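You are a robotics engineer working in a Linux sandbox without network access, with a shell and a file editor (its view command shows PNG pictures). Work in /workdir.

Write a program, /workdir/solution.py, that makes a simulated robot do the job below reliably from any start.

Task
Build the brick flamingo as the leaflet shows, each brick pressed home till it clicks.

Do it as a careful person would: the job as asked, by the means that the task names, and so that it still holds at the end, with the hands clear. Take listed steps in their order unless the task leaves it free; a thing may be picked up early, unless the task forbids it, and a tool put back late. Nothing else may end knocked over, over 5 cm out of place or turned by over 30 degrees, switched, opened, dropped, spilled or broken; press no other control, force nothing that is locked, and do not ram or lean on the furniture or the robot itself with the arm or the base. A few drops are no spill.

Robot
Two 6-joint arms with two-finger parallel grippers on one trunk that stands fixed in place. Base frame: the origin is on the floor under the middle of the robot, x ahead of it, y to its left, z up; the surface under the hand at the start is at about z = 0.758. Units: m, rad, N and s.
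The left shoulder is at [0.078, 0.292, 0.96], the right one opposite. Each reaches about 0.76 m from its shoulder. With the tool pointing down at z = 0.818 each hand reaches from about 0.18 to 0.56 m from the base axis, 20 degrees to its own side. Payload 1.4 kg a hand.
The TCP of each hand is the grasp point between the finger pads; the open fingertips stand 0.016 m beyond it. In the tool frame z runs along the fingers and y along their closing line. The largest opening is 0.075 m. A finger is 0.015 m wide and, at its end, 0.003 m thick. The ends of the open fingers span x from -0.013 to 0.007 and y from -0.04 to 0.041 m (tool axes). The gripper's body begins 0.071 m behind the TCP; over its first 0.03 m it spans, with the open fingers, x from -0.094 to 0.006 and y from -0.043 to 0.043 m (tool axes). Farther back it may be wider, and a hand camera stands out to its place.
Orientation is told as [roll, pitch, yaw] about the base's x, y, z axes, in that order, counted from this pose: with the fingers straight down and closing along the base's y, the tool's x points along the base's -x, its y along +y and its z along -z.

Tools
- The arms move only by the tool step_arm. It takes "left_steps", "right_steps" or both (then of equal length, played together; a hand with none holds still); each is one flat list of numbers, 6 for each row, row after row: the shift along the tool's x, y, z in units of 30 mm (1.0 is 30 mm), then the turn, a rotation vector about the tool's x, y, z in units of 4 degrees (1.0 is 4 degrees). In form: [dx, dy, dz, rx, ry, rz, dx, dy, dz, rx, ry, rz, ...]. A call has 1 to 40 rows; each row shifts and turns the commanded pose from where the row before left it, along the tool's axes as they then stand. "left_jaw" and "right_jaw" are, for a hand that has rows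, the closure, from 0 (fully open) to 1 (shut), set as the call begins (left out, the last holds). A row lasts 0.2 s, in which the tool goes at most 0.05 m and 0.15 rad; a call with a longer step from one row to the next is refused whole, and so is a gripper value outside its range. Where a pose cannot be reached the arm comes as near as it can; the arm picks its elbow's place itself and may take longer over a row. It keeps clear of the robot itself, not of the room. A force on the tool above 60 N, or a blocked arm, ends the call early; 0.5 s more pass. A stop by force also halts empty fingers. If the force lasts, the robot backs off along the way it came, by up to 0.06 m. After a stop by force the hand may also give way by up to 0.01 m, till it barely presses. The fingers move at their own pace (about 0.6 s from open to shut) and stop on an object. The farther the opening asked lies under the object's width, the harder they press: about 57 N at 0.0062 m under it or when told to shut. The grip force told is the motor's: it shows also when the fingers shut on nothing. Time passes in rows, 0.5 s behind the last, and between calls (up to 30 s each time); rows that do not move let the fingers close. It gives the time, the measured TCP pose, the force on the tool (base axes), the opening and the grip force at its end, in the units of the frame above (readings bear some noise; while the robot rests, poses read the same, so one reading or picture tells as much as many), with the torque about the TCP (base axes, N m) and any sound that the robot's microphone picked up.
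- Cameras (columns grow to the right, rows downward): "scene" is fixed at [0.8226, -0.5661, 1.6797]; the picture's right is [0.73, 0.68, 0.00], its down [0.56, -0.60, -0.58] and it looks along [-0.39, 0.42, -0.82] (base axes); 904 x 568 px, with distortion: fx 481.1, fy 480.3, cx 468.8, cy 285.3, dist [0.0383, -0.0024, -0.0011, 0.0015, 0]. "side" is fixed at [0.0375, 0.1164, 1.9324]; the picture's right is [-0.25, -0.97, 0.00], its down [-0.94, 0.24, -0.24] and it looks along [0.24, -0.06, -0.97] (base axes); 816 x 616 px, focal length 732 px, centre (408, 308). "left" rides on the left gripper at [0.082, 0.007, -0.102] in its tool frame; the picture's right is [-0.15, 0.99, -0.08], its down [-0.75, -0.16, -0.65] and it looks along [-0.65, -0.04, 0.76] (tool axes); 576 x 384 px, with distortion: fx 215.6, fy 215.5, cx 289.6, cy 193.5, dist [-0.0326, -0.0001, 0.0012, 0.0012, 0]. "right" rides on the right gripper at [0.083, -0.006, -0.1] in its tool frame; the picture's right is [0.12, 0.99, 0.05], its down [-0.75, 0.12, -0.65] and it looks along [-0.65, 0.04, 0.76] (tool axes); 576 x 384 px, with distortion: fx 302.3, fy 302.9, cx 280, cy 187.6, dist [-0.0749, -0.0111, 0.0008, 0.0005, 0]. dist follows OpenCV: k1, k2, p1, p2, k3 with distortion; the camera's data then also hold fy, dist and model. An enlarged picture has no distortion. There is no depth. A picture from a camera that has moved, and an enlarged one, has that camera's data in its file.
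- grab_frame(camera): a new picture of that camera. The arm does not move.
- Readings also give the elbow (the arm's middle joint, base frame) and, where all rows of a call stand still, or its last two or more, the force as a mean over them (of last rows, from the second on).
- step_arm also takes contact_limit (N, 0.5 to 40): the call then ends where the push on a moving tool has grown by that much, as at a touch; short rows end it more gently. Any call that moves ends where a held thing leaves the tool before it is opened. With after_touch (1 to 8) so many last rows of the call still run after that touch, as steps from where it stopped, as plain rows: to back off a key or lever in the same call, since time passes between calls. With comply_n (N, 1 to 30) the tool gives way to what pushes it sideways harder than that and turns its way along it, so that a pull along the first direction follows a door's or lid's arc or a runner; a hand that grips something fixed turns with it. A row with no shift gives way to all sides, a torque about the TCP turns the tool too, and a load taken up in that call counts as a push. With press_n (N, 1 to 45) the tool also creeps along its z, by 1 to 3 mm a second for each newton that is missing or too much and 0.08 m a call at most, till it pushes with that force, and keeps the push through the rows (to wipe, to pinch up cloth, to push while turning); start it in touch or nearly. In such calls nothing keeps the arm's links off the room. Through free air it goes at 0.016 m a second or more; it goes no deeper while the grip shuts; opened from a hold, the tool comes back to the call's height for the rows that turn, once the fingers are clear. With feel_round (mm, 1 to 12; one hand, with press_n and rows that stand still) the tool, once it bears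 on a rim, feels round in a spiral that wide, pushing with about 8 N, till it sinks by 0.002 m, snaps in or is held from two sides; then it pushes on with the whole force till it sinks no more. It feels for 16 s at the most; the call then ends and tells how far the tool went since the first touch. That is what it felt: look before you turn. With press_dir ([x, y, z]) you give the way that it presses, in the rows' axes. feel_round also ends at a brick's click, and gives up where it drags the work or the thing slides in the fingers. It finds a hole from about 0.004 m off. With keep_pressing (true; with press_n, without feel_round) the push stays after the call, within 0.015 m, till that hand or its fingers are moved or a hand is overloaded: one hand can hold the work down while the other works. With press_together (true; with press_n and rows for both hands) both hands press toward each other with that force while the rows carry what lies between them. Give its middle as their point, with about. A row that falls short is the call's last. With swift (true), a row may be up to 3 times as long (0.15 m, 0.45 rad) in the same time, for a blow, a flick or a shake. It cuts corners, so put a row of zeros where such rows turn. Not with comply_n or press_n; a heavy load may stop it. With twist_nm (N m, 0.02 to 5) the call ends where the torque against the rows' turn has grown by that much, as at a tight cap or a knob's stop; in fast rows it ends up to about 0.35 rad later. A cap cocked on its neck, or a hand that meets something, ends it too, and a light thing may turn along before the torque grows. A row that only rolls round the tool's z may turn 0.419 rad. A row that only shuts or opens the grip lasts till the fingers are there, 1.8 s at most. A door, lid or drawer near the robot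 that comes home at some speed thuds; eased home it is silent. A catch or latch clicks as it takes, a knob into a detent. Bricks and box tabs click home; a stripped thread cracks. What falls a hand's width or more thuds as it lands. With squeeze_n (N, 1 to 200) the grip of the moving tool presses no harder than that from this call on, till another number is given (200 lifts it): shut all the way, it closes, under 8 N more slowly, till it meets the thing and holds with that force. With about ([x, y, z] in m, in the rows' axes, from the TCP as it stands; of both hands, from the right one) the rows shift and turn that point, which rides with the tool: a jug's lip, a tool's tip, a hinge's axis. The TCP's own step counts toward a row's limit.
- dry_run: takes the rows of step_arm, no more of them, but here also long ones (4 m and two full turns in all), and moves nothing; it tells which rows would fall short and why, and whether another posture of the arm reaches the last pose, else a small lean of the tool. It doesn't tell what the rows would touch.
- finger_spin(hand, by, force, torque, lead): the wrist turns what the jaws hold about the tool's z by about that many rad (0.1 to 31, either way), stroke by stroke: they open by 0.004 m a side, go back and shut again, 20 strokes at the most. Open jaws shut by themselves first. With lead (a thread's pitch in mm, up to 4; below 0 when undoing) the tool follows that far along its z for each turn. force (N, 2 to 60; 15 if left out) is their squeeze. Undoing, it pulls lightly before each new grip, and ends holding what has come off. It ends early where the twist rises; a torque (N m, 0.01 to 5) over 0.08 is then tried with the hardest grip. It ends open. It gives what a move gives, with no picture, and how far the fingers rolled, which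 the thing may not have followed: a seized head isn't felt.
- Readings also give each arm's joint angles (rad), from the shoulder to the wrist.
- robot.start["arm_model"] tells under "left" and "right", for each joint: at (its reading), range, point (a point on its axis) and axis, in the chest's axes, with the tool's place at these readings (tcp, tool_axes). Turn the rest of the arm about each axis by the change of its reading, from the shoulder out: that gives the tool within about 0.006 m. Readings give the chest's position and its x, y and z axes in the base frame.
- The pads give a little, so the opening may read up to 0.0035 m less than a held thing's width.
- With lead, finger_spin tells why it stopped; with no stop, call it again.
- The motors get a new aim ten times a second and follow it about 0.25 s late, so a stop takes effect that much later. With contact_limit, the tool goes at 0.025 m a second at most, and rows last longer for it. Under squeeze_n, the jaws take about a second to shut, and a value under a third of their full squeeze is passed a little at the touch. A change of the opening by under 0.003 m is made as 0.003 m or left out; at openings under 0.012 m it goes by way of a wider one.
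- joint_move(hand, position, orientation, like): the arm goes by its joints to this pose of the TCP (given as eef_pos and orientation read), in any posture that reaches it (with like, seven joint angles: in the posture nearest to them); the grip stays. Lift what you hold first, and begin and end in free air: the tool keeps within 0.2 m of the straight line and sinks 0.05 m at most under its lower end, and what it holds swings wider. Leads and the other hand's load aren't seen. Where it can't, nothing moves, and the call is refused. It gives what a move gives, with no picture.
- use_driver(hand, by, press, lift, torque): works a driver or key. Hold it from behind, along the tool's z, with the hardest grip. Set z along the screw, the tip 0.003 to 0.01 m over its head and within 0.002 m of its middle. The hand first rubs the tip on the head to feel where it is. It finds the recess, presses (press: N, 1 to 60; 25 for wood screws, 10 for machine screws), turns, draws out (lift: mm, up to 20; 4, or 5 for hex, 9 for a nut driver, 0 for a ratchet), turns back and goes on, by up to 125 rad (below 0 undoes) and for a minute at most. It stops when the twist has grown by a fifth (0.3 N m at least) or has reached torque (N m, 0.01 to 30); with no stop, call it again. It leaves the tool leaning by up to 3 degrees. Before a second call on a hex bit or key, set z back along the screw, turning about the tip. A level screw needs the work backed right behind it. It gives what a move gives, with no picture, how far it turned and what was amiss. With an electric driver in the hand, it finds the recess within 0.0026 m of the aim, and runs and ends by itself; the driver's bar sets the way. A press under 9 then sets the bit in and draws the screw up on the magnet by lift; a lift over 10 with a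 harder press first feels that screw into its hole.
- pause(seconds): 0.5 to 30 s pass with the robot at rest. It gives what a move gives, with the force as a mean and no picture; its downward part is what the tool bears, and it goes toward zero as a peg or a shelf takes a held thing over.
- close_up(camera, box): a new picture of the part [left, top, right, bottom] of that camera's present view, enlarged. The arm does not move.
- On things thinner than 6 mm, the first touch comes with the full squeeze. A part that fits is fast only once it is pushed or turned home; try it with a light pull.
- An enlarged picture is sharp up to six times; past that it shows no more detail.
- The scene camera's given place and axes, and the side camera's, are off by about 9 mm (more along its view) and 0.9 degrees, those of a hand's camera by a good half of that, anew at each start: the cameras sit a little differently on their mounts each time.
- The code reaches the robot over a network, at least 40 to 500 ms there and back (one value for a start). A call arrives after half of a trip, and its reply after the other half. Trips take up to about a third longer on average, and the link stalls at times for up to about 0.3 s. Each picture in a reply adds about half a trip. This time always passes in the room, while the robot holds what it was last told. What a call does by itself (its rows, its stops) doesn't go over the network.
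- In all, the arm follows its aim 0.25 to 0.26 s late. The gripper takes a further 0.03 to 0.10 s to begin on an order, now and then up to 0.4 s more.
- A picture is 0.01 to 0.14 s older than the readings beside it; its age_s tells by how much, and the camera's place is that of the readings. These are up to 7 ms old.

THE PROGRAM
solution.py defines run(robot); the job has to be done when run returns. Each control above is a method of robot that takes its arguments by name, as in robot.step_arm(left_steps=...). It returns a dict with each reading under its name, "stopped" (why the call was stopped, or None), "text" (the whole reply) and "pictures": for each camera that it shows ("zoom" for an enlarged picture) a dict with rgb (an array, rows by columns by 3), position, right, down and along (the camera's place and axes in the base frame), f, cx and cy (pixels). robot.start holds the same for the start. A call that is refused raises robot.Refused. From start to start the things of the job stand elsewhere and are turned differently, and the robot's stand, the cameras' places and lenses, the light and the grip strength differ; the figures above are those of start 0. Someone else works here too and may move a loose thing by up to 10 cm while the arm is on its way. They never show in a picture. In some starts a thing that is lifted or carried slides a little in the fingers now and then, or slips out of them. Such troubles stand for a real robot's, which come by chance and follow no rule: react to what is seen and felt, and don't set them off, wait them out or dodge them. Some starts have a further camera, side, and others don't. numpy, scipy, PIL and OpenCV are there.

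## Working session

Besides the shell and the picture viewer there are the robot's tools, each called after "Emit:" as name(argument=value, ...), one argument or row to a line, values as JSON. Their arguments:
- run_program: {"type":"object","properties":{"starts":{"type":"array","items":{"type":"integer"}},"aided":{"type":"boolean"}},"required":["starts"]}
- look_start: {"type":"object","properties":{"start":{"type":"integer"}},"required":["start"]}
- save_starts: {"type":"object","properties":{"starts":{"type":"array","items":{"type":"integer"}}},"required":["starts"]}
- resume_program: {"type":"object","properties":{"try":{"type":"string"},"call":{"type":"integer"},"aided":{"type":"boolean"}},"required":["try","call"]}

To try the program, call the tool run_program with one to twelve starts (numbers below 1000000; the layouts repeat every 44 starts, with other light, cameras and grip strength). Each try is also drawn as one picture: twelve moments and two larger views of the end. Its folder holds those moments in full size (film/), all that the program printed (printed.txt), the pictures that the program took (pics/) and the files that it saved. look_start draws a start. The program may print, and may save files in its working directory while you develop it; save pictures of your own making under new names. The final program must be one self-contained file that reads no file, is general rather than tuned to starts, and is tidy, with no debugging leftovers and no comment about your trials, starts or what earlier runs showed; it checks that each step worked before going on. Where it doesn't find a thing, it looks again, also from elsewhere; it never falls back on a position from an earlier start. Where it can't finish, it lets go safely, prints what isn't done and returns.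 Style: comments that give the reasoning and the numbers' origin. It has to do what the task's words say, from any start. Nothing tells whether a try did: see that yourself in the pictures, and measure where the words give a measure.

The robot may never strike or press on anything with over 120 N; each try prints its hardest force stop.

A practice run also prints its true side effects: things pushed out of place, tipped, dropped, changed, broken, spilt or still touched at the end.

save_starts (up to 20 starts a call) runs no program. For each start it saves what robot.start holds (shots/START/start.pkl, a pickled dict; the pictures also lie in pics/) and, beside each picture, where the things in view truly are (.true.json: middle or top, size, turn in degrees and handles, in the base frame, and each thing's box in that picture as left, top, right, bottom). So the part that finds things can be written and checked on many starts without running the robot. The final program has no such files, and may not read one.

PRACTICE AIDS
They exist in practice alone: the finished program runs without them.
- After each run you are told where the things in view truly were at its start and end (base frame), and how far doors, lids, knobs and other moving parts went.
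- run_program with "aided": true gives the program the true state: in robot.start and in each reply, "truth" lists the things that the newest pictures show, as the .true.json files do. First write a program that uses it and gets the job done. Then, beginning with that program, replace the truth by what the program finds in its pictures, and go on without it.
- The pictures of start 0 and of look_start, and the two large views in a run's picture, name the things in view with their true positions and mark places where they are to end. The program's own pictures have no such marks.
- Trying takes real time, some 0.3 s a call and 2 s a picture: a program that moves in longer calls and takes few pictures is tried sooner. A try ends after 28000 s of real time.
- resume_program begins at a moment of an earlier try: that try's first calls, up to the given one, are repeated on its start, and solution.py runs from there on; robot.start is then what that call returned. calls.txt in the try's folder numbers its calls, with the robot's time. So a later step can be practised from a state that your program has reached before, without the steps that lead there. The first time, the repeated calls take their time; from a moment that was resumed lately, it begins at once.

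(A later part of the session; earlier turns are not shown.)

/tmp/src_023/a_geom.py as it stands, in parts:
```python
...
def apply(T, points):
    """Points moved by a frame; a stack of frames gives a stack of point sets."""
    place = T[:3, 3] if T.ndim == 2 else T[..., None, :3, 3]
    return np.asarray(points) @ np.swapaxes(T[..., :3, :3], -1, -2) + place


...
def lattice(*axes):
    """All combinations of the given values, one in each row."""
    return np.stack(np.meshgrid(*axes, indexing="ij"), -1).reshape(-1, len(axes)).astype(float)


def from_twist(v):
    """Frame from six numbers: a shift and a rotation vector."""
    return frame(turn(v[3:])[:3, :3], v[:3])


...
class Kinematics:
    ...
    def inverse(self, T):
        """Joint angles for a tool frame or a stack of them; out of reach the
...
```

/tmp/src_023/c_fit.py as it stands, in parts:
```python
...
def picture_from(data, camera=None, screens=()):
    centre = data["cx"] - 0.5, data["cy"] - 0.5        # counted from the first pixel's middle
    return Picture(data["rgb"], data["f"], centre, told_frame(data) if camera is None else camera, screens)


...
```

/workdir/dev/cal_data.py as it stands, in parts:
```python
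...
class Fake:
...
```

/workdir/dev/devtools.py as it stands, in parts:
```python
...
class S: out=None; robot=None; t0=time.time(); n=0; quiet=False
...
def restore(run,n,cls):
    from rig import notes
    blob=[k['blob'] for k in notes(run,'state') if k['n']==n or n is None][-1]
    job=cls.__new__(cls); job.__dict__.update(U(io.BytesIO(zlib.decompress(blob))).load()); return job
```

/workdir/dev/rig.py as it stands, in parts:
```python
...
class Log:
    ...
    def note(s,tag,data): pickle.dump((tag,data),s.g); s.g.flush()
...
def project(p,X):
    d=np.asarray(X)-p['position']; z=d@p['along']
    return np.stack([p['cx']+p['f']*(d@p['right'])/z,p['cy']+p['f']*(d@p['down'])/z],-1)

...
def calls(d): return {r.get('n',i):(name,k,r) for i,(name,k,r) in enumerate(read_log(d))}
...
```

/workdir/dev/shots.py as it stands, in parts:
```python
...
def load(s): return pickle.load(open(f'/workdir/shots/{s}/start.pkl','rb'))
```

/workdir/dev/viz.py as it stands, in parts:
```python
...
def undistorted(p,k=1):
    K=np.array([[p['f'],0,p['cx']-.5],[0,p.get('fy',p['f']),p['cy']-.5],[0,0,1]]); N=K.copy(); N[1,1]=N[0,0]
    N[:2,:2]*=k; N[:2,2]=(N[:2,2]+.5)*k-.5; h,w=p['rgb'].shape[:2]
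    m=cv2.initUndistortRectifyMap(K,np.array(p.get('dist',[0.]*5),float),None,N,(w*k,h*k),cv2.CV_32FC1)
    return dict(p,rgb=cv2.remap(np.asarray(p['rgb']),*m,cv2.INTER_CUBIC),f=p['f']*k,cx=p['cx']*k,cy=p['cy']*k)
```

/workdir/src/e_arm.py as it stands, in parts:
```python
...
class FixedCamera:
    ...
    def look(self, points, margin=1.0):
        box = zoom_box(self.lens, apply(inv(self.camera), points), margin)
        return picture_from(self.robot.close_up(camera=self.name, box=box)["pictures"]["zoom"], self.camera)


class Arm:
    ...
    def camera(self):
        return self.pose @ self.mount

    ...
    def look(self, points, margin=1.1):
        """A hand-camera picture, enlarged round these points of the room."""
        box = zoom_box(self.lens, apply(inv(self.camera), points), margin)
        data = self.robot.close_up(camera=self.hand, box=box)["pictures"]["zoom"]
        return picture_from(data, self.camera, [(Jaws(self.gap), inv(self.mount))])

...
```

```bash
cd /workdir && cat src/j_join.py; cat dev/use.sh dev/sum.sh dev/show.sh dev/devtools.py dev/rig.py dev/pics.py dev/ed.py dev/replay.py dev/mapview.py dev/shots.py dev/viz.py dev/cal_data.py dev/landings.py
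```

```text
from i_look import *


# ----------------------------------------------------------------------------
# Setting a held brick on its studs and pressing it home
# ----------------------------------------------------------------------------

HOVER = 8 * MM            # a brick this far over its place is just clear of the studs
CATCH = 0.8 * MM          # the studs' bevels draw in a brick that is no farther off ...
CAUGHT = 3.6 * MM         # ... and it then sinks below this height over its place
TOUCH = 3.0               # N; enough to rest on something
SWING, SHOULDER = np.eye(6)[:2]
# A swing of each joint (rad) that is sure to make it slide both ways; it raises the hand.
WIND_UP = np.array([18, -20, -65, 45, 36, 36]) * 1e-3
# Pushes (N), each with its place (mm) along the brick: a tight one is rocked
# home. Push fits take up to 38 N, and the robot stops by itself at 60.
PUSHES = (12, 0), (26, 0), (40, 0), (40, 5), (40, -5), (47, 0)


def off_by(shape, T):
    """How far the worst corner of a brick is beside its place."""
    return np.linalg.norm((apply(T, shape.sole) - shape.sole)[:, :2], axis=1).max()


class Joining:
    """The loose plate slides more easily than a brick on its studs, so a miss
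    can't be rubbed out. It is measured and mended in the air."""

    def __init__(self, bench, arm, slot):
        self.bench, self.arm, self.slot, self.shape = bench, arm, slot, arm.held.shape
        self.clicks = arm.clicks
        self.off = shift(z=LIFT)             # the brick's frame in that of its place
        self.level = bench.plate[2, 3]
        # A neighbour in the same layer is passed at a distance.
        last, beside = bench.built[-1][0], (slot - bench.built[-1][1])[:3, 3]
        touching = abs(beside[0]) < self.shape.half[0] + last.half[0] + 2 * MM and abs(beside[2]) < MM
        self.away = 10 * MM * np.sign(beside[0]) * touching * EX

    @property
    def clicked(self):
        return self.arm.clicks > self.clicks

    @property
    def caught(self):
        return self.off[2, 3] < CAUGHT and off_by(self.shape, self.off) < 3 * CATCH

    def tool_for(self, share, height):
        """The tool pose that holds the brick over its place, with a share of the distance to a neighbour."""
        T = self.bench.plate @ shift(*share * self.away) @ self.slot @ inv(self.arm.held.pose)
        if self.arm.ease(shift(z=HOVER) @ T) < 0:
            raise Interrupted("the brick's place is out of reach with this grip")
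        return self.arm.above(T, height)

    def measure(self, touching=False):
        """Take the brick and its place from one picture, so that the errors of
        the arm and of the camera's mount drop out."""
        bench, arm, shape = self.bench, self.arm, self.shape
        place, brick = bench.plate @ self.slot, arm.pose @ arm.held.pose
        # The plate at the tower's foot fixes the tower's distance best.
        picture = arm.look(np.vstack([ball(apply(brick, shape.middle), shape.reach + 5 * MM),
                                      ball(place[:3, 3], 35 * MM), ball(np.r_[place[:2, 3], self.level], 48 * MM)]), 1.0)
        parts = [(part, inv(self.slot) @ T) for part, T in bench.built]
        beside = [(part, inv(picture.camera) @ place @ T) for part, T in parts if T[2, 3] > -MM]
        held = locate(picture, [(shape, np.eye(4))], brick, 2 * MM, beside)
        # A brick that has caught may have lifted the model along, or set it down again.
        guesses = place, brick @ inv(self.off), shift(z=self.level - bench.plate[2, 3]) @ place
        model = best_fit((locate(picture, parts, guess, radius, [(shape, held.pose)])
                          for radius in (6 * MM, 13 * MM) for guess in guesses), 0.7)
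        if touching or (inv(model.pose) @ held.pose)[2, 3] < STUD_HEIGHT + 1.5 * MM:
            # Its lower rim now merges with the brick under it and would mislead.
            sight = np.r_[unit(inv(held.pose)[:3, 3]), 0, 0, 0] / (0.02 * MM)
            steady = locate(picture, [(shape, np.eye(4))], brick, 2 * MM, beside,
                            belief(2 * MM, 0.05 * DEG) + np.outer(sight, sight))
            held = steady if steady.score > held.score - 0.15 else held
        keep("measure", n=arm.robot.n, step=len(bench.built), slot=self.slot, held=held.pose, model=model.pose, mount=arm.mount, gap=arm.gap, camera=picture.camera)  # DEV
        trace("   measure", held.score, model.score, "off", mmdeg(inv(model.pose) @ held.pose), "slip", mmdeg(inv(arm.held.pose) @ arm.mount @ held.pose)[[0, 2, 4]], "place", mmdeg(inv(place) @ picture.camera @ model.pose)[[0, 1, 2, 5]], "F", arm.force[2])  # DEV
        if min(held.score, model.score) < 0.4:
            raise Interrupted("the brick or the model is not where it was")
        arm.held.pose, self.off = arm.mount @ held.pose, inv(model.pose) @ held.pose
        bench.plate = upright(picture.camera @ model.pose) @ inv(self.slot)

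    def line_up(self, command, aim):
        """Hover where the shoulder alone can lower the brick to the aim, as friction
        then keeps the other joints still, and lower it. Gives the command for that
        hover, and how far the brick landed from where it was expected.

        A small correction would be swallowed by friction or end in a jerk. So each
        one repeats the whole approach, on which the joints lag as they did before.
        """
        arm = self.arm
        low, side, top = arm.kin.inverse(np.array([self.tool_for(0, HOVER), self.tool_for(1, HOVER + 5 * MM),
                                                   self.tool_for(1, LIFT)]))
        approach = np.array([top + WIND_UP, top, side, low]) - low
        for attempt in range(14):
            clear = arm.joints - 0.008 * SHOULDER
            rise = arm.leading(clear + np.outer([0, 0.15, 1], top - low))
            arm.send(np.vstack([rise if self.off[2, 3] < 20 * MM else arm.sent, command + approach]), 7 * MM)
            self.measure()
            if self.caught:
                return command, 0
            place = arm.pose @ arm.held.pose @ inv(self.off) @ shift(*aim)
            turns = np.linspace(-0.01, 0.06, 141)
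            # The swing joint creeps on a little the way it came.
            postures = arm.joints - 0.0007 * SWING + np.outer(turns, SHOULDER)
            lowered = inv(place) @ arm.kin.forward(postures) @ arm.held.pose
            touch = np.abs(lowered[:, 2, 3] - STUD_HEIGHT).argmin()
            miss = off_by(self.shape, lowered[touch])
            trace("   hover", attempt, "miss", miss / MM, mmdeg(shift(*aim) @ lowered[touch]), "resid", (arm.read - command) * 1000)  # DEV
            if miss < CATCH * (0.9 + 0.08 * attempt) and tilt_of(lowered[touch]) < (1 + 0.1 * attempt) * DEG:
                arm.send([command + (turns[touch] + TOUCH * arm.bearing(arm.pose, place[:3, 3])) * SHOULDER], 3 * MM)
                trace("   landed")  # DEV
                self.measure(touching=True)
                return command, ((self.off - lowered[touch])[:3, 3] - aim) * [1, 1, 0]
            change = arm.kin.inverse(place @ shift(z=STUD_HEIGHT) @ inv(arm.held.pose)) - arm.joints
            change += 0.0007 * SWING - SHOULDER * (HOVER - STUD_HEIGHT) / norm((place[:3, 3] - arm.kin.base)[:2])
            command = command + change * (1 if miss > 2.5 * MM else 0.7)
        raise Interrupted(f"the {self.shape.name} could not be lined up with its studs")

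    def press(self):
        """Push ever harder till the brick clicks, as long as it may be on its studs."""
        arm, bench = self.arm, self.bench
        drop = self.off[2, 3] + bench.plate[2, 3] - self.level
        rest = arm.read + (arm.sent - arm.read).clip(-FRICTION, FRICTION)
        rest += arm.kin.inverse(shift(z=-drop) @ arm.pose) - arm.joints
        for force, aside in PUSHES:
            if self.clicked or not self.caught and (force > 30 or off_by(self.shape, self.off) > 2 * CATCH):
                break
            point = apply(bench.plate, seat_of(len(bench.built)) + aside * MM * EX)
            arm.send([rest + force * arm.bearing(arm.pose, point)] * 3 + [rest], 7 * MM)
            trace("   press", force, "click" * self.clicked)  # DEV
            self.measure(touching=True)
        return rest

    def run(self):
        """Gives the command that leaves the hand at the seated brick without a load."""
        arm = self.arm
        self.measure()
        self.level = self.bench.plate[2, 3]
        command = arm.kin.inverse(self.tool_for(0.2, HOVER + MM)) - arm.offsets - np.sign(WIND_UP) * FRICTION
        # The pictures may err by some tenths of a millimetre; each miss tells where not to aim.
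        aims = lattice(*[np.linspace(-2, 2, 21) * MM] * 2, [0])
        chance, drift = bell(aims, CATCH), 0
        for _ in range(8):
            command, slid = self.line_up(command, aims[chance.argmax()] - drift)
            drift = (drift + slid) / 2
            rest = self.press()
            if self.caught and (self.clicked or self.off[2, 3] < STUD_HEIGHT / 2):
                keep("home", n=arm.robot.n, clicked=self.clicked)  # DEV
                return rest
            chance *= 1 - 0.8 * bell(aims - self.off[:3, 3] * [1, 1, 0], CATCH)
        raise Interrupted(f"the {self.shape.name} did not go onto its studs")
#!/bin/bash
# use.sh            -> solution.py runs the dev program from the start
# use.sh RUN CALL   -> solution.py resumes from the state kept at that call
cd /workdir
if [ -z "$1" ]; then B="    M.run(robot)"; else B="    robot.n=$2; M.finish(devtools.restore('$1',$2,M.Builder))"; fi
cat > solution.py <<X
import os; os.environ['OMP_NUM_THREADS']=os.environ['OPENBLAS_NUM_THREADS']='1'
import sys; sys.path.insert(0,'/workdir/dev')
from rig import Log
import devtools, cv2, $(ls src/[a-z]_*.py | tail -1 | xargs basename | sed s/.py//) as M
cv2.setNumThreads(1)
def run(robot):
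    robot=devtools.S.robot=Log(robot)
$B
X
#!/bin/bash
for d in /workdir/runs/$1*; do echo -n "$(basename $d): "; grep -aE "BUILT|INTERR|tight|put |top press|twist -?[12]|slide|rake|upset" $d/out.txt | sed -E 's/ BUILT /:B/; s/INTERRUPTED the //; s/(put) .*/\1/; s/pick .*(twist [-0-9]*).*/\1/; s/ \[.*//' | cut -c2-75 | paste -sd'|' ; done
#!/bin/bash
# show.sh RUN FROM TO [width]
awk -v a=$2 -v b=$3 '{n=substr($1,2)+0} n>=a&&n<=b' /workdir/runs/$1/out.txt | grep -v "   build\|search done" | sed -E 's/ resid.*//; s/ +/ /g; s/([0-9]\.[0-9])[0-9]+/\1/g' | cut -c1-${4:-150}
"""tracing used only by lines marked DEV"""
import pickle, time, numpy as np, cv2
np.set_printoptions(precision=2,suppress=True,linewidth=200)
class S: out=None; robot=None; t0=time.time(); n=0; quiet=False
def fmt(a):
    if isinstance(a,(float,np.floating)): return '%.3g'%a if abs(a)<100 else '%.0f'%a
    if isinstance(a,np.ndarray) and a.ndim==1 and a.dtype.kind=='f': return '['+' '.join('%.2f'%v if abs(v)<10 else '%.0f'%v for v in a)+']'
    if isinstance(a,(list,tuple)): return '('+' '.join(fmt(v) for v in a)+')'
    return str(a)
def trace(*a):
    if S.robot is None:
        if not S.quiet: print(*map(fmt,a))
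        return
    if S.out is None: S.out=open('out.txt','w')
    print('#%d'%S.robot.n,*map(fmt,a),file=S.out,flush=True)
def keep(tag,**data):
    """store data; pictures are stored by the number of the call that took them"""
    if S.robot is not None: S.robot.note(tag,data)
def mmdeg(T):
    return np.r_[T[:3,3]*1000,np.degrees(cv2.Rodrigues(T[:3,:3])[0].ravel())]
import zlib, io, sys
class P(pickle.Pickler):
    def persistent_id(s,o):
        if o is S.robot: return 'robot'
        if type(o).__name__=='Shape': return o.name
class U(pickle.Unpickler):
    def persistent_load(s,k):
        import b_shapes
        return S.robot if k=='robot' else {x.name:x for x in b_shapes.SHAPES}[k]
def checkpoint(job):
    if S.robot is None: return
    b=io.BytesIO(); P(b).dump(job.__dict__); keep('state',n=S.robot.n,blob=zlib.compress(b.getvalue(),1)); trace('-- state, built',len(job.bench.built)-1,'t',time.time()-S.t0,'cpu',time.process_time())
def restore(run,n,cls):
    from rig import notes
    blob=[k['blob'] for k in notes(run,'state') if k['n']==n or n is None][-1]
    job=cls.__new__(cls); job.__dict__.update(U(io.BytesIO(zlib.decompress(blob))).load()); return job
"""dev helpers: logging proxy and a plain arm driver"""
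import sys, pickle, time, numpy as np
sys.path.insert(0,'/workdir/src')
from a_geom import *
np.set_printoptions(precision=2,suppress=True,linewidth=170)
class Log:
    def __init__(s,robot):
        s.robot=robot; s.start=robot.start; s.Refused=robot.Refused; s.f=open('log.pkl','wb'); s.g=open('notes.pkl','wb'); s.n=0
        pickle.dump(('start',{},robot.start),s.f)
    def note(s,tag,data): pickle.dump((tag,data),s.g); s.g.flush()
    def __getattr__(s,name):
        def call(**k):
            r=getattr(s.robot,name)(**k); s.n+=1
            pickle.dump((name,k,dict(r,pictures={c:dict(p,rgb=None,png=cv2.imencode('.jpg',np.asarray(p['rgb'])[...,::-1],[cv2.IMWRITE_JPEG_QUALITY,98,cv2.IMWRITE_JPEG_SAMPLING_FACTOR,cv2.IMWRITE_JPEG_SAMPLING_FACTOR_444])[1]) for c,p in (r.get('pictures') or {}).items()},n=s.n)),s.f); s.f.flush(); return r
        return call
def read_log(d):
    out=[]
    with open(f'/workdir/runs/{d}/log.pkl','rb') as f:
        while True:
            try: out.append(pickle.load(f))
            except EOFError: return out
def pose(r,h): return frame(Rotation.from_euler('xyz',r[h+'_orientation']).as_matrix(),r[h+'_eef_pos'])@FINGERS_DOWN
class Plain:
    def __init__(s,robot,h):
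        s.robot=robot; s.h=h
        st=robot.start
        am=st.get('arm_model') or pickle.load(open('/workdir/shots/0/start.pkl','rb'))['arm_model']
        s.kin=Kinematics(am[h],[0,0,.96]); s.C=pose(st,h); s.M=s.C.copy(); s.r=st
    def send(s,path,jaw=None,**k):
        rows=[]; p=s.C
        for T in path:
            v=to_twist(inv(p)@T); p=T; rows+=list(v[:3]/.03)+list(v[3:]/(4*DEG))
        k[s.h+'_steps']=[float(x) for x in rows]
        if jaw is not None: k[s.h+'_jaw']=jaw
        s.r=s.robot.step_arm(**k); s.C=p.copy(); s.M=pose(s.r,s.h); return s.r
    def line(s,T,step=.035,ang=.12):
        v=to_twist(inv(s.C)@T); n=int(max(1,np.ceil(norm(v[:3])/step),np.ceil(norm(v[3:])/ang)))
        return [blend(s.C,T,(i+1)/n) for i in range(n)]
    def go(s,T,step=.035,**k): return s.send(s.line(T,step),**k)
    def err(s,T=None):
        T=s.C if T is None else T
        return np.r_[(s.M[:3,3]-T[:3,3])/MM, rotvec_of(s.M@inv(T))/DEG]
def tool(x,y,z,yaw=0,pitch=0,roll=0): return shift(x,y,z)@turn(EZ*yaw*DEG)@turn(EY*pitch*DEG)@turn(EX*roll*DEG)@FINGERS_DOWN
def project(p,X):
    d=np.asarray(X)-p['position']; z=d@p['along']
    return np.stack([p['cx']+p['f']*(d@p['right'])/z,p['cy']+p['f']*(d@p['down'])/z],-1)

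def notes(d,tag):
    with open(f'/workdir/runs/{d}/notes.pkl','rb') as f:
        while True:
            try: t,k=pickle.load(f)
            except EOFError: return
            if t==tag: yield k
def calls(d): return {r.get('n',i):(name,k,r) for i,(name,k,r) in enumerate(read_log(d))}
def zoom(C,n):
    p=C[n][2]['pictures']['zoom']; return dict(p,rgb=cv2.imdecode(p['png'],1)[...,::-1]) if 'png' in p else p
"""pics.py OUT RUN:N ... -> montage of logged pictures, with the fits drawn where it was a 'measure'"""
import sys; sys.path.insert(0,'/workdir/dev')
from viz import *
ims=[]; cache={}
for a in sys.argv[2:]:
    run,n=a.split(':'); raw=n.endswith('r'); n=int(n.rstrip('r'))
    if run not in cache: cache={run:(calls(run),{k['n']:k for k in notes(run,'measure')})}
    C,M=cache[run]; pic=picture_from(zoom(C,n)); items=[]
    if n in M and not raw:
        k=M[n]; pic.screens=[(Jaws(k['gap']),inv(k['mount']))]; sh=FLAMINGO[k['step']][0]
        parts=[(s,inv(k['slot'])@T) for s,T in FLAMINGO[:k['step']]]
        items=[(Outline(pic,[(sh,np.eye(4))],k['held']),k['held']),(Outline(pic,parts,k['model'],[(sh,k['held'])]),k['model'])]
    im=cv2.resize(overlay(pic,items),(576,384),interpolation=cv2.INTER_AREA); cv2.putText(im,a,(5,18),0,.55,(0,255,255),1,cv2.LINE_AA); ims.append(im)
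w=2 if len(ims)<=4 else 3
while len(ims)%w: ims.append(ims[0]*0)
cv2.imwrite(sys.argv[1],np.vstack([np.hstack(ims[i:i+w]) for i in range(0,len(ims),w)]))
def sub(f,a,b):
    f='/workdir/src/'+[x for x in __import__('os').listdir('/workdir/src') if x.startswith(f+'_') and x.endswith('.py')][0]
    s=open(f).read(); assert s.count(a)==1,(f,a,s.count(a)); open(f,'w').write(s.replace(a,b))
"""calibrated pictures from logged runs (uses /tmp/cal_RUN.pkl from /tmp/cal_data.py)"""
import sys; sys.path[:0]=['/workdir/dev','/tmp']
from cal_data import *
devtools.S.quiet=False
def calibrated(run):
    C=calls(run); R=Fake(C); arms={h:Arm(R,h) for h in('left','right')}
    data,am=pickle.load(open(f'/tmp/cal_{run}.pkl','rb'))
    for h in arms: arms[h].mount=am[h][1]
    plate=calibrate([(arms[d[0]],d[1],d[3]) for d in data if d[2]==BASE.name])
    return C,R,arms,plate,data
def pictures(C,R,arms,last=150):
    for n in sorted(C)[1:last]:
        name,k,r=C[n]; R.n=n
        if name!='close_up':
            if 'left_orientation' in r:
                for a in arms.values(): a.note(r)
        elif k['camera'] in arms: yield n,arms[k['camera']],arms[k['camera']].look(np.zeros((1,3)))
if __name__=='__main__':
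  for run in sys.argv[1:]:
    C,R,arms,plate,data=calibrated(run)
    e=np.array([(arms[h].kin.forward(q+arms[h].offsets)@arms[h].mount@S-T)[:3,3] for h,q,nm,S,T,n in data if nm!=BASE.name])/MM
    print(run,'plate',(plate-[d[4] for d in data if d[2]==BASE.name][0])[:3,3]/MM,'bricks',np.median(e,0),np.percentile(np.abs(e),90,0))
from viz import *
from g_bench import *
def mapview(B,colours,extra=None,w=800):
    im=colours[...,::-1].copy(); im[B.clutter>0]=(im[B.clutter>0]*.4+np.array([0,0,150])).astype(np.uint8)
    cv2.drawContours(im,cv2.findContours(B.top,cv2.RETR_EXTERNAL,cv2.CHAIN_APPROX_SIMPLE)[0],-1,(255,255,0),1)
    for s in B.fixed[:1]+B.fixed[-1:]: cv2.polylines(im,[cv2.convexHull(cells_of(s))],True,(255,0,0),2)
    for sh,T in [(b.shape,b.pose) for b in B.loose]+[(BASE,B.plate)]+(extra or []): cv2.polylines(im,[cv2.convexHull(cells_of(apply(T,sh.corners)))],True,(0,255,0),2)
    im=np.ascontiguousarray(im.transpose(1,0,2)[::-1,::-1]); return cv2.resize(im,(w,w*im.shape[0]//im.shape[1]),interpolation=cv2.INTER_AREA)
import pickle, json, glob, os, numpy as np
def starts(): return sorted(int(s) for s in os.listdir('/workdir/shots'))
def truth(s):
    things={}
    for f in glob.glob(f'/workdir/shots/{s}/pics/*.true.json'):
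        for t in json.load(open(f))['things']:
            things[(t['name'],tuple(t['centre']))]=t
    return list(things.values())
def load(s): return pickle.load(open(f'/workdir/shots/{s}/start.pkl','rb'))
from rig import *
from f_calib import *
from montage import montage
NAMES={'light blue base plate':'BASE','light green two-by-two building plate':'GREEN_PLATE','orange round brick':'ORANGE_ROUND','pink two-by-six brick':'PINK_6','pink two-by-four brick':'PINK_4','pink two-by-three brick':'PINK_3','pink round brick':'PINK_ROUND','pink two-by-two building plate':'PINK_PLATE','white two-by-two sloped brick':'WHITE_SLOPE','red two-by-two sloped brick':'RED_SLOPE','black two-by-two sloped brick':'BLACK_SLOPE','white one-by-two brick':'WHITE_1'}
import b_shapes
def true_pose(t):
    sh=getattr(b_shapes,NAMES[t['name']]); y=t['yaw']*DEG
    if sh.name=='white 1x2 brick': y+=np.pi/2
    return sh,shift(t['centre'][0],t['centre'][1],(t['centre'][2]+sum(t['foot_top_z']))/3-(sh.height+.0042)/2)@turn(EZ*y)
def overlay(pic,items,k=2,crop=None):
    im=cv2.resize(pic.rgb[...,::-1].astype(np.uint8),None,fx=k,fy=k,interpolation=cv2.INTER_CUBIC)
    cols=[(0,255,0),(0,255,255),(255,255,0),(0,0,255)]
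    allp=[]
    for i,(o,p) in enumerate(items):
        px=o.draw(p)[0] if len(o) else np.zeros((0,2)); allp.append(px)
        for u in (px+.5)*k-.5: cv2.circle(im,(int(u[0]*16),int(u[1]*16)),10,cols[i%4],-1,cv2.LINE_AA,4)
    if crop and len(allp[0]):
        c=(allp[0].min(0)+allp[0].max(0))/2*k; w=np.ptp(allp[0],axis=0).max()*k*1.25
        im=cv2.resize(cv2.getRectSubPix(im,(int(w),int(w)),(float(c[0]),float(c[1]))),(crop,crop),interpolation=cv2.INTER_AREA)
    return im
def undistorted(p,k=1):
    K=np.array([[p['f'],0,p['cx']-.5],[0,p.get('fy',p['f']),p['cy']-.5],[0,0,1]]); N=K.copy(); N[1,1]=N[0,0]
    N[:2,:2]*=k; N[:2,2]=(N[:2,2]+.5)*k-.5; h,w=p['rgb'].shape[:2]
    m=cv2.initUndistortRectifyMap(K,np.array(p.get('dist',[0.]*5),float),None,N,(w*k,h*k),cv2.CV_32FC1)
    return dict(p,rgb=cv2.remap(np.asarray(p['rgb']),*m,cv2.INTER_CUBIC),f=p['f']*k,cx=p['cx']*k,cy=p['cy']*k)
import sys; sys.path.insert(0,'/workdir/dev')
from rig import *
import devtools, json, os
devtools.S.quiet=True
from k_build import *
from viz import true_pose
class Fake:
    def __init__(s,C): s.C=C; s.start=C[0][2]
    def close_up(s,**k): return {'pictures':{'zoom':zoom(s.C,s.n)}}
def truth(start):
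    out={}
    import glob
    for f in glob.glob(f'/workdir/shots/{start}/pics/*.true.json'):
        d=json.load(open(f)); d=d if isinstance(d,list) else d['things']
        for t in d:
            sh,T=true_pose(t); out[tuple(T[:3,3].round(3))]=(sh,T)
    return list(out.values())
if __name__=='__main__':
  for run in sys.argv[1:]:
    C=calls(run); R=Fake(C); arms={h:Arm(R,h) for h in('left','right')}; tr=truth(run.split('start')[1])
    pl=[T for s,T in tr if s is BASE][0]; got=set(); data=[]
    for n in sorted(C)[1:150]:
        name,k,r=C[n]; R.n=n
        if name!='close_up' and 'left_orientation' not in r: continue
        if name!='close_up':
            for a in arms.values(): a.note(r)
            if k.get('left_jaw',0)>.9 or k.get('right_jaw',0)>.9: break
        elif k['camera'] in arms:
            a=arms[k['camera']]
            if a.hand not in got:
                if a.find_fingers(): got.add(a.hand)
                continue
            pic=a.look(np.zeros((1,3)))
            if pic.f<1.5*a.lens['f']: continue
            f=recognise_build(pic,pl[2,3],FLAMINGO[:1],pl)
            if f and pic.inside(pic.project(apply(f.pose,BASE.corners)),-5).all(): data.append((a.hand,a.read,BASE.name,f.pose,pl,n))
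            for s in recognise(pic,pl[2,3]):
                c=[(norm((T-s.pose)[:3,3]),T) for sh,T in tr if sh is s.shape]
                if c and min(c,key=lambda c:c[0])[0]<.05: data.append((a.hand,a.read,s.shape.name,s.fit.pose,min(c,key=lambda c:c[0])[1],n))
    print(run,len(data),sum(d[2]==BASE.name for d in data))
    pickle.dump((data,{h:(a.kin,a.mount) for h,a in arms.items()}),open(f'/tmp/cal_{run}.pkl','wb'))
import sys,re,glob; sys.path.insert(0,'/workdir/dev')
from rig import *
from b_shapes import *
def vec(s): return np.array(s.split(),float)
for d in sorted(sum((glob.glob(f'/workdir/runs/{a}*') for a in sys.argv[1:]),[])):
    run=d.split('/')[-1]; M={k['n']:k for k in notes(run,'measure')}; line=''
    for l in open(d+'/out.txt'):
        n=int(l.split()[0][1:]); v=[vec(x) for x in re.findall(r'\[([-\d. inf]*)\]',l)]
        if ' attach ' in l:
            if line: print(line)
            q=v[0]; hov=0; pushes=0; line='%s %d %s q%.1f,%.1f:'%(run[-2:],n,' '.join(l.split('[')[0].split()[3:5])[:9],q[1],q[2])
        elif ' measure ' in l:
            off=v[0]; moved=np.hypot(*v[2][:2]); k=M[n]; R=(spin(EZ,-q[0])@k['camera']@k['model'])[:2,:2]
            if state=='landed' if 'state' in dir() else 0:
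                line+=' h%d%s z%.0f d(%.1f,%.1f) e%.1f/%.1f'%(hov,'!'*pushes,hz,*(R@(off[:2]-pred[:2])),np.hypot(*off[:2]),off[2]); hov=pushes=0
            state=None
        elif ' hover ' in l: pred=v[0]; hov+=1; hz=off[2]; pushes+=int(moved>1.8)
        elif '   landed' in l and not v: state='landed'
        elif ' press ' in l and 'click' in l: line+=' CLICK'+l.split('press')[1].split()[0]
    print(line)
```

View /workdir/start0/pics/000_scene.png

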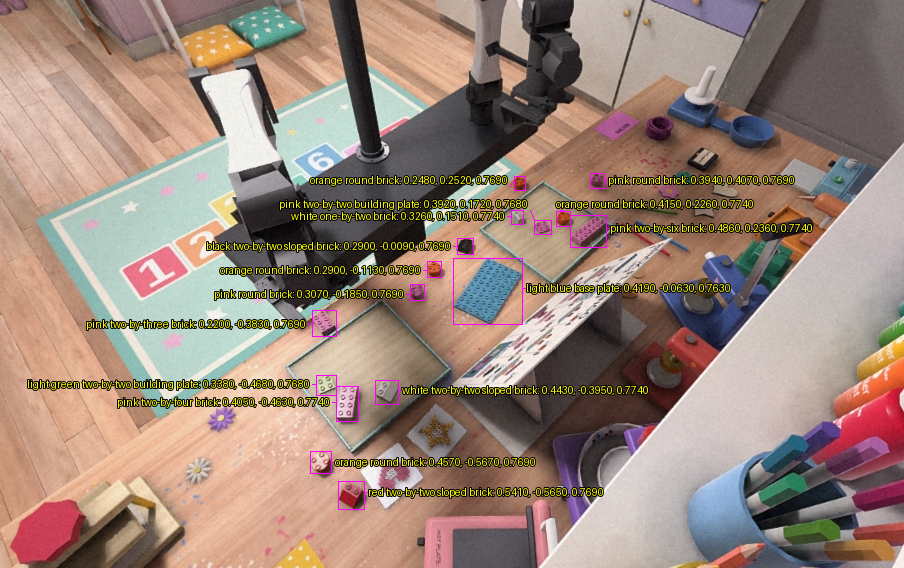

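```bash
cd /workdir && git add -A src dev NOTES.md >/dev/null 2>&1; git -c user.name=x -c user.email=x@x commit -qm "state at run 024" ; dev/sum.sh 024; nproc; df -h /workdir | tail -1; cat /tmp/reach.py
```

```text
024_start13: 289:B1|320:B2|348:B3|375:B4|387 put|423:B5|502:B6|533:B7|561:B8|595:B9|637 red slope could not be lined up with its studs|672 red slope could not be lined up with its studs|674 put|677 INTERRUPTED something lies where the brick was to be put|679 put|698 model has moved
024_start14: 164:B1|192:B2|221:B3|251:B4|280:B5|313:B6|372:B7|405:B8|434:B9|469:B10|502:B11|528:B12|532 white 1x2 brick is no longer there|536    tight path 67.3|537 left arm stopped:|541 left arm stopped:|545 left arm stopped: stopped in row 22 (left hand): the arm was blocked (|550 white 1x2 brick is no longer there
024_start25: 
024_start26: 487:B1|519:B2|549:B3|582:B4|627:B5
024_start3: 153:B1|182:B2|213:B3|221 INTERRUPTED something keeps the fingers from the orange round brick|234 orange round brick is not seen in the fingers|236 orange round brick is not seen in the fingers|238 orange round brick is not seen in the fingers|240 orange round brick is not seen in the fingers
024_start9: 135:B1|148 put|184:B2|213:B3|241:B4|274:B5|304:B6|315 put|347:B7|383:B8|411:B9|457:B10|484:B11|522:B12|550:B13|623:B14|685:B15
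2
/dev/vda        252G  5.1G   77G   7% /
import sys; sys.path.insert(0,'/workdir/dev')
from cal_data import *
import shots
class R: pass
seen={}
for s in shots.starts(): seen.setdefault(s%44,s)
for l,s in sorted(seen.items()):
    r=R(); r.start=shots.load(s); arms=[Arm(r,h) for h in('left','right')]; tr=truth(s)
    b=Bench(); b.plate=[T for sh,T in tr if sh is BASE][0]; b.table=b.plate[2,3]; b.fixed=[BEAM]
    b.loose=[Brick(sh,T) for sh,T in tr if sh is not BASE]
    for br in b.loose:
        rel=b.relief(without=[br]); rel0=b.relief(without=b.loose)
        c=[min(taking_cost(a,GRIPS[br.shape],br.pose@spin(EZ,t*DEG),re,b).min() for a in arms for t in ts) for ts,re in(([0],rel),([0,-15,15,-30,30],rel),([0,-15,15,-30,30],rel0))]
        if c[0]>3.5: print(l,br.shape.name,br.pose[:3,3].round(3).tolist(),'r %.3f'%min(norm((br.pose[:3,3]-a.kin.base)[:2]) for a in arms),np.round(c,1))bash: git: command not found
```

```bash
cd /workdir && mkdir -p bak && cp -r src bak/src_024 && cat > /tmp/beam.py <<'E'
import sys; sys.path.insert(0,'/workdir/dev')
from cal_data import *
from viz import *
import shots
ims=[]
for s,c in ((0,'side'),(0,'scene')):
    st=shots.load(s); p=undistorted(st['pictures'][c],2); pic=picture_from(p); im=np.ascontiguousarray(p['rgb'][...,::-1])
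    for z in (0.862,):
        P=lattice([0,0.168],[-.385,.385],[z])[[0,1,3,2]]
        px=pic.project(apply(inv(pic.camera),P)); cv2.polylines(im,[px.astype(np.int32)],True,(0,255,0),1)
    c0=px.mean(0).astype(int)
    im=cv2.getRectSubPix(im,(900,560),(float(c0[0]),float(c0[1])))
    ims.append((255*(im/255.)**.6).astype(np.uint8))
cv2.imwrite('/tmp/a.png',np.vstack(ims))
E
python3 /tmp/beam.py; dev/show.sh 024_start14 528 560 220; tail -5 runs/024_start25/out.txt; tail -12 runs/024_start25/printed.txt
```

```text
#528 BUILT 12
#528 -- state, built 12 t 972 cpu 61.8
#528 plan (1.5)
#528 pick left white 1x2 brick [198 410 753] lean [0.0] twist 0 pad [0.0 0.0 16] [0.6 0.2 0.9 -1.1 -0.0 -0.0]
#532 again white 1x2 brick 0.4 False [0.8 0.0 -0.1] 1.5 () 5.8
#532 INTERRUPTED the white 1x2 brick is no longer there
#534 -- state, built 12 t 979 cpu 62.1
#536 new white 1x2 brick [198 410 753] -54.5 0
#536 plan (2.8)
#536 pick left white 1x2 brick [198 410 753] lean [20] twist 0 pad [0.0 -0.0 13] [1.1 0.3 1.0 -1.1 -0.3 1.0]
#536 tight path 67.3
#537 INTERRUPTED the left arm stopped: ['left hand out of reach, approached as far as the arm can']
#540 -- state, built 12 t 985 cpu 62.5
#540 plan (4.5)
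#540 pick left white 1x2 brick [198 410 753] lean [0.0] twist 0 pad [0.0 0.0 16] [0.6 0.2 0.9 -1.1 -0.0 -0.0]
#541 INTERRUPTED the left arm stopped: ['left hand out of reach, approached as far as the arm can']
#544 -- state, built 12 t 989 cpu 62.7
#544 plan (5.8)
#544 pick left white 1x2 brick [198 410 753] lean [20] twist 0 pad [0.0 -0.0 13] [1.1 0.3 1.0 -1.1 -0.3 1.0]
#545 INTERRUPTED the left arm stopped: stopped in row 22 (left hand): the arm was blocked (arm near the robot's body); the commanded pose is now the measured one
#548 -- state, built 12 t 994 cpu 62.9
#548 plan (7.5)
#548 pick left white 1x2 brick [198 410 753] lean [0.0] twist 0 pad [0.0 0.0 16] [0.6 0.2 0.9 -1.1 -0.0 -0.0]
#550 again white 1x2 brick 0.3 False [0.4 1.0 -0.3] 1.3 () -9.8
#550 INTERRUPTED the white 1x2 brick is no longer there
#91    new pink 2x6 brick [428 468 761] 39.5 0
#114    new pink 2x2 plate [209 -519 756] -28 0
#116    new pink 2x4 brick [423 -360 759] -60.1 0
#116    new pink 2x3 brick [380 -416 761] -93.6 0
#118    new red slope [503 -367 756] 106 7.74
  File "/workdir/src/i_look.py", line 153, in inspect
    self.travel(arm, poses[-1], WIDEST)
    ~~~~~~~~~~~^^^^^^^^^^^^^^^^^^^^^^^^
  File "/workdir/src/i_look.py", line 41, in travel
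    arm.follow(best_path(self.bench, arm, goal, gap or arm.gap), gap=gap)
    ~~~~~~~~~~^^^^^^^^^^^^^^^^^^^^^^^^^^^^^^^^^^^^^^^^^^^^^^^^^^^^^^^^^^^
  File "/workdir/src/e_arm.py", line 136, in follow
    self.send(self.leading(path), step, **options)
    ~~~~~~~~~^^^^^^^^^^^^^^^^^^^^^^^^^^^^^^^^^^^^^
  File "/workdir/src/e_arm.py", line 123, in send
    raise Interrupted(f"the {self.hand} arm stopped: {trouble}")
e_arm.Interrupted: the right arm stopped: ['right hand out of reach, approached as far as the arm can']
```

View /tmp/a.png

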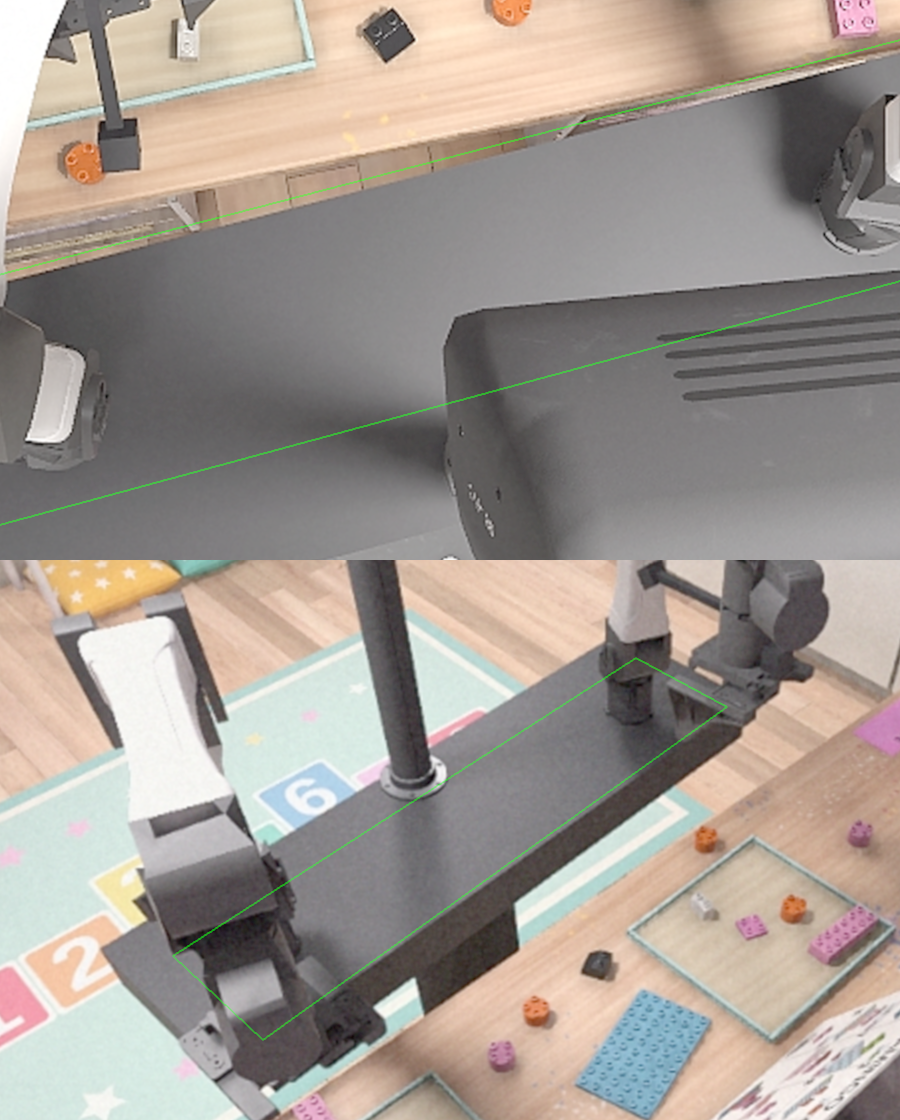

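```bash
cd /workdir && cat > /tmp/oor.py <<'E'
import sys; sys.path.insert(0,'/workdir/dev')
from cal_data import *
import glob
for d in sorted(glob.glob('/workdir/runs/0[12]*')):
    run=d.split('/')[-1]
    if int(run[:3])<17: continue
    try: C=calls(run)
    except Exception as e: continue
    if 'arm_model' not in C[0][2]: continue
    R=Fake(C); arms={h:Arm(R,h) for h in('left','right')}
    prev=None
    for n in sorted(C)[1:]:
        name,k,r=C[n]
        if name=='step_arm':
            h='left' if 'left_steps' in k else 'right'; a=arms[h]; q0=a.read.copy(); T0=a.pose
            bad=[(key,r[key]) for key in r if 'out of reach' in key]
            for x in arms.values(): x.note(r)
            if bad or r['stopped']:
                rows=np.reshape(k[h+'_steps'],(-1,6))*ROW_UNITS; T=T0; Ts=[]
                for v in rows: T=T@from_twist(v); Ts.append(T)
                print(run,n,h,bad,r['stopped'],len(rows)); print('   from',q0,'to',a.kin.inverse(Ts[-1]),Ts[-1][:3,3],'got',a.read)
        elif 'left_orientation' in r and name!='close_up':
            for x in arms.values(): x.note(r)
E
python3 /tmp/oor.py
```

```text
Traceback (most recent call last):
  File "/tmp/oor.py", line 10, in <module>
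    R=Fake(C); arms={h:Arm(R,h) for h in('left','right')}
                       ~~~^^^^^
  File "/workdir/src/e_arm.py", line 64, in __init__
    self.lens = robot.start["pictures"][hand]
                ~~~~~~~~~~~~~~~~~~~~~~~^^^^^^
KeyError: 'left'
```

```bash
cd /workdir && cat > /tmp/beam.py <<'E'
import sys; sys.path.insert(0,'/workdir/dev')
from cal_data import *
from viz import *
run='024_start14'; C=calls(run); R=Fake(C); devtools.S.robot=R
job=devtools.restore(run,528,Builder); devtools.S.robot=None
ims=[]
for n in (532,536,550):
    for m in range(500,n):
        if C[m][0]!='close_up' and 'left_orientation' in C[m][2]:
            for a in job.arms: a.note(C[m][2])
    R.n=n; a=job.arms[0]; pic=a.look(np.zeros((1,3))); im=np.ascontiguousarray((255*(pic.rgb[...,::-1]/255)**.6).astype(np.uint8))
    print(n,a.camera[:3,3])
    for y in (0.385,0.42,0.44,0.46):
      for z in (0.862,):
        P=np.vstack([np.linspace([0.1,y,z],[0.168,y,z],20),np.linspace([0.168,y,z],[0.168,0.3,z],20)])
        X=apply(inv(pic.camera),P); px=pic.project(X[X[:,2]>.01]); cv2.polylines(im,[px.astype(np.int32)],False,(0,255,0),1)
    ims.append(cv2.resize(im,(576,384)))
cv2.imwrite('/tmp/a.png',np.hstack(ims))
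E
python3 /tmp/beam.py
```

```text
532 [0.13 0.37 0.93]
536 [0.14 0.37 1.01]
550 [0.13 0.37 0.93]
```

View /tmp/a.png

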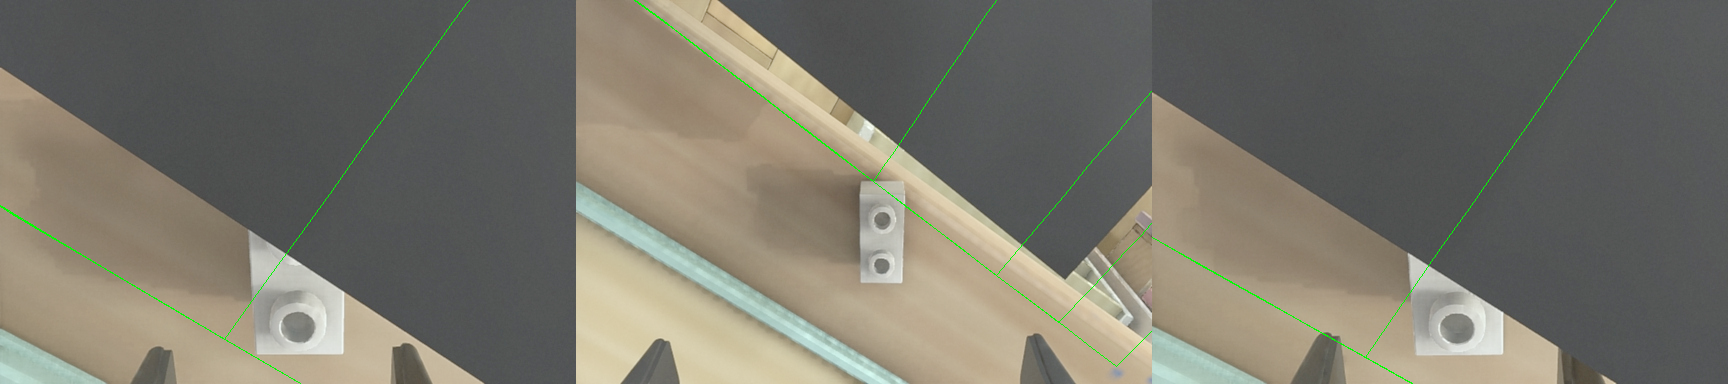

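```bash
cd /workdir && sed -i "s/if 'arm_model' not in C\[0\]\[2\]: continue/if 'arm_model' not in C[0][2] or 'left' not in C[0][2]['pictures']: continue/" /tmp/oor.py && python3 /tmp/oor.py; python3 -c "
import sys; sys.path.insert(0,'/workdir/dev')
from cal_data import *
import shots
class R: pass
r=R(); r.start=shots.load(0); a=Arm(r,'left'); print(a.kin.limits, a.kin.points, a.kin.home, a.kin.fore_angle,a.kin.upper,a.kin.fore)
"
```

```text
023_start14 707 right [] stopped in row 40 (right hand): the arm was blocked (hand on something outside); the commanded pose is now the measured one 40
   from [ 1.02  0.84 -0.65 -0.28 -0.15  1.97] to [ 1.02  1.14 -0.46 -0.12  0.16  1.97] [0.27 0.01 0.75] got [ 1.03  0.83 -0.61 -0.33 -0.19  1.97]
024_start14 537 left [('left hand out of reach, approached as far as the arm can', "row 24 (row 24: the arm would meet the robot's body; short by 0.015 m and 0.017 rad)")] None 25
   from [ 0.61 -0.02  0.63 -0.46 -0.01  0.06] to [ 1.14  0.14  0.96 -0.86 -0.32  1.05] [0.2  0.4  0.82] got [ 1.13  0.06  0.8  -0.69 -0.31  1.05]
024_start14 541 left [('left hand out of reach, approached as far as the arm can', "row 11 (row 11: the arm would meet the robot's body; short by 0.004 m and 0.122 rad)")] None 14
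   from [ 1.14 -0.01  0.74 -0.55 -0.31  1.06] to [ 0.63  0.05  0.89 -0.89  0.   -0.01] [0.2  0.4  0.82] got [ 0.79  0.03  0.84 -0.78 -0.1   0.32]
024_start14 545 left [('left hand out of reach, approached as far as the arm can', "row 22 (row 22: the arm would meet the robot's body; short by 0.03 m and 0.035 rad)")] stopped in row 22 (left hand): the arm was blocked (arm near the robot's body); the commanded pose is now the measured one 22
   from [ 0.79 -0.04  0.77 -0.64 -0.1   0.33] to [ 1.13  0.14  0.95 -0.86 -0.32  1.06] [0.21 0.4  0.82] got [ 1.14  0.05  0.77 -0.64 -0.32  1.05]
024_start25 119 right [('right hand out of reach, approached as far as the arm can', "row 12 (row 12: the arm would meet the robot's body; short by 0.007 m and 0.035 rad)")] None 12
   from [-0.12  0.54 -0.13 -0.52  0.01 -0.07] to [ 0.33 -0.51  0.68 -0.09 -0.06  0.76] [ 0.16 -0.31  0.97] got [ 0.32 -0.48  0.68 -0.14 -0.07  0.71]
[[-3.02  2.58]
 [-1.54  2.06]
 [-1.54  1.48]
 [-3.11 -0.03]
 [-1.54  1.54]
 [-2.06  2.06]] [[0.06 0.3  0.92]
 [0.08 0.3  0.96]
 [0.08 0.3  1.22]
 [0.32 0.3  1.28]
 [0.36 0.3  1.21]
 [0.32 0.3  1.17]] [[-1.    0.    0.    0.28]
 [ 0.    1.    0.    0.3 ]
 [ 0.    0.   -1.    1.04]
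 [ 0.    0.    0.    1.  ]] 1.3306143200905995 0.26399617421470334 0.2522520564831931
```

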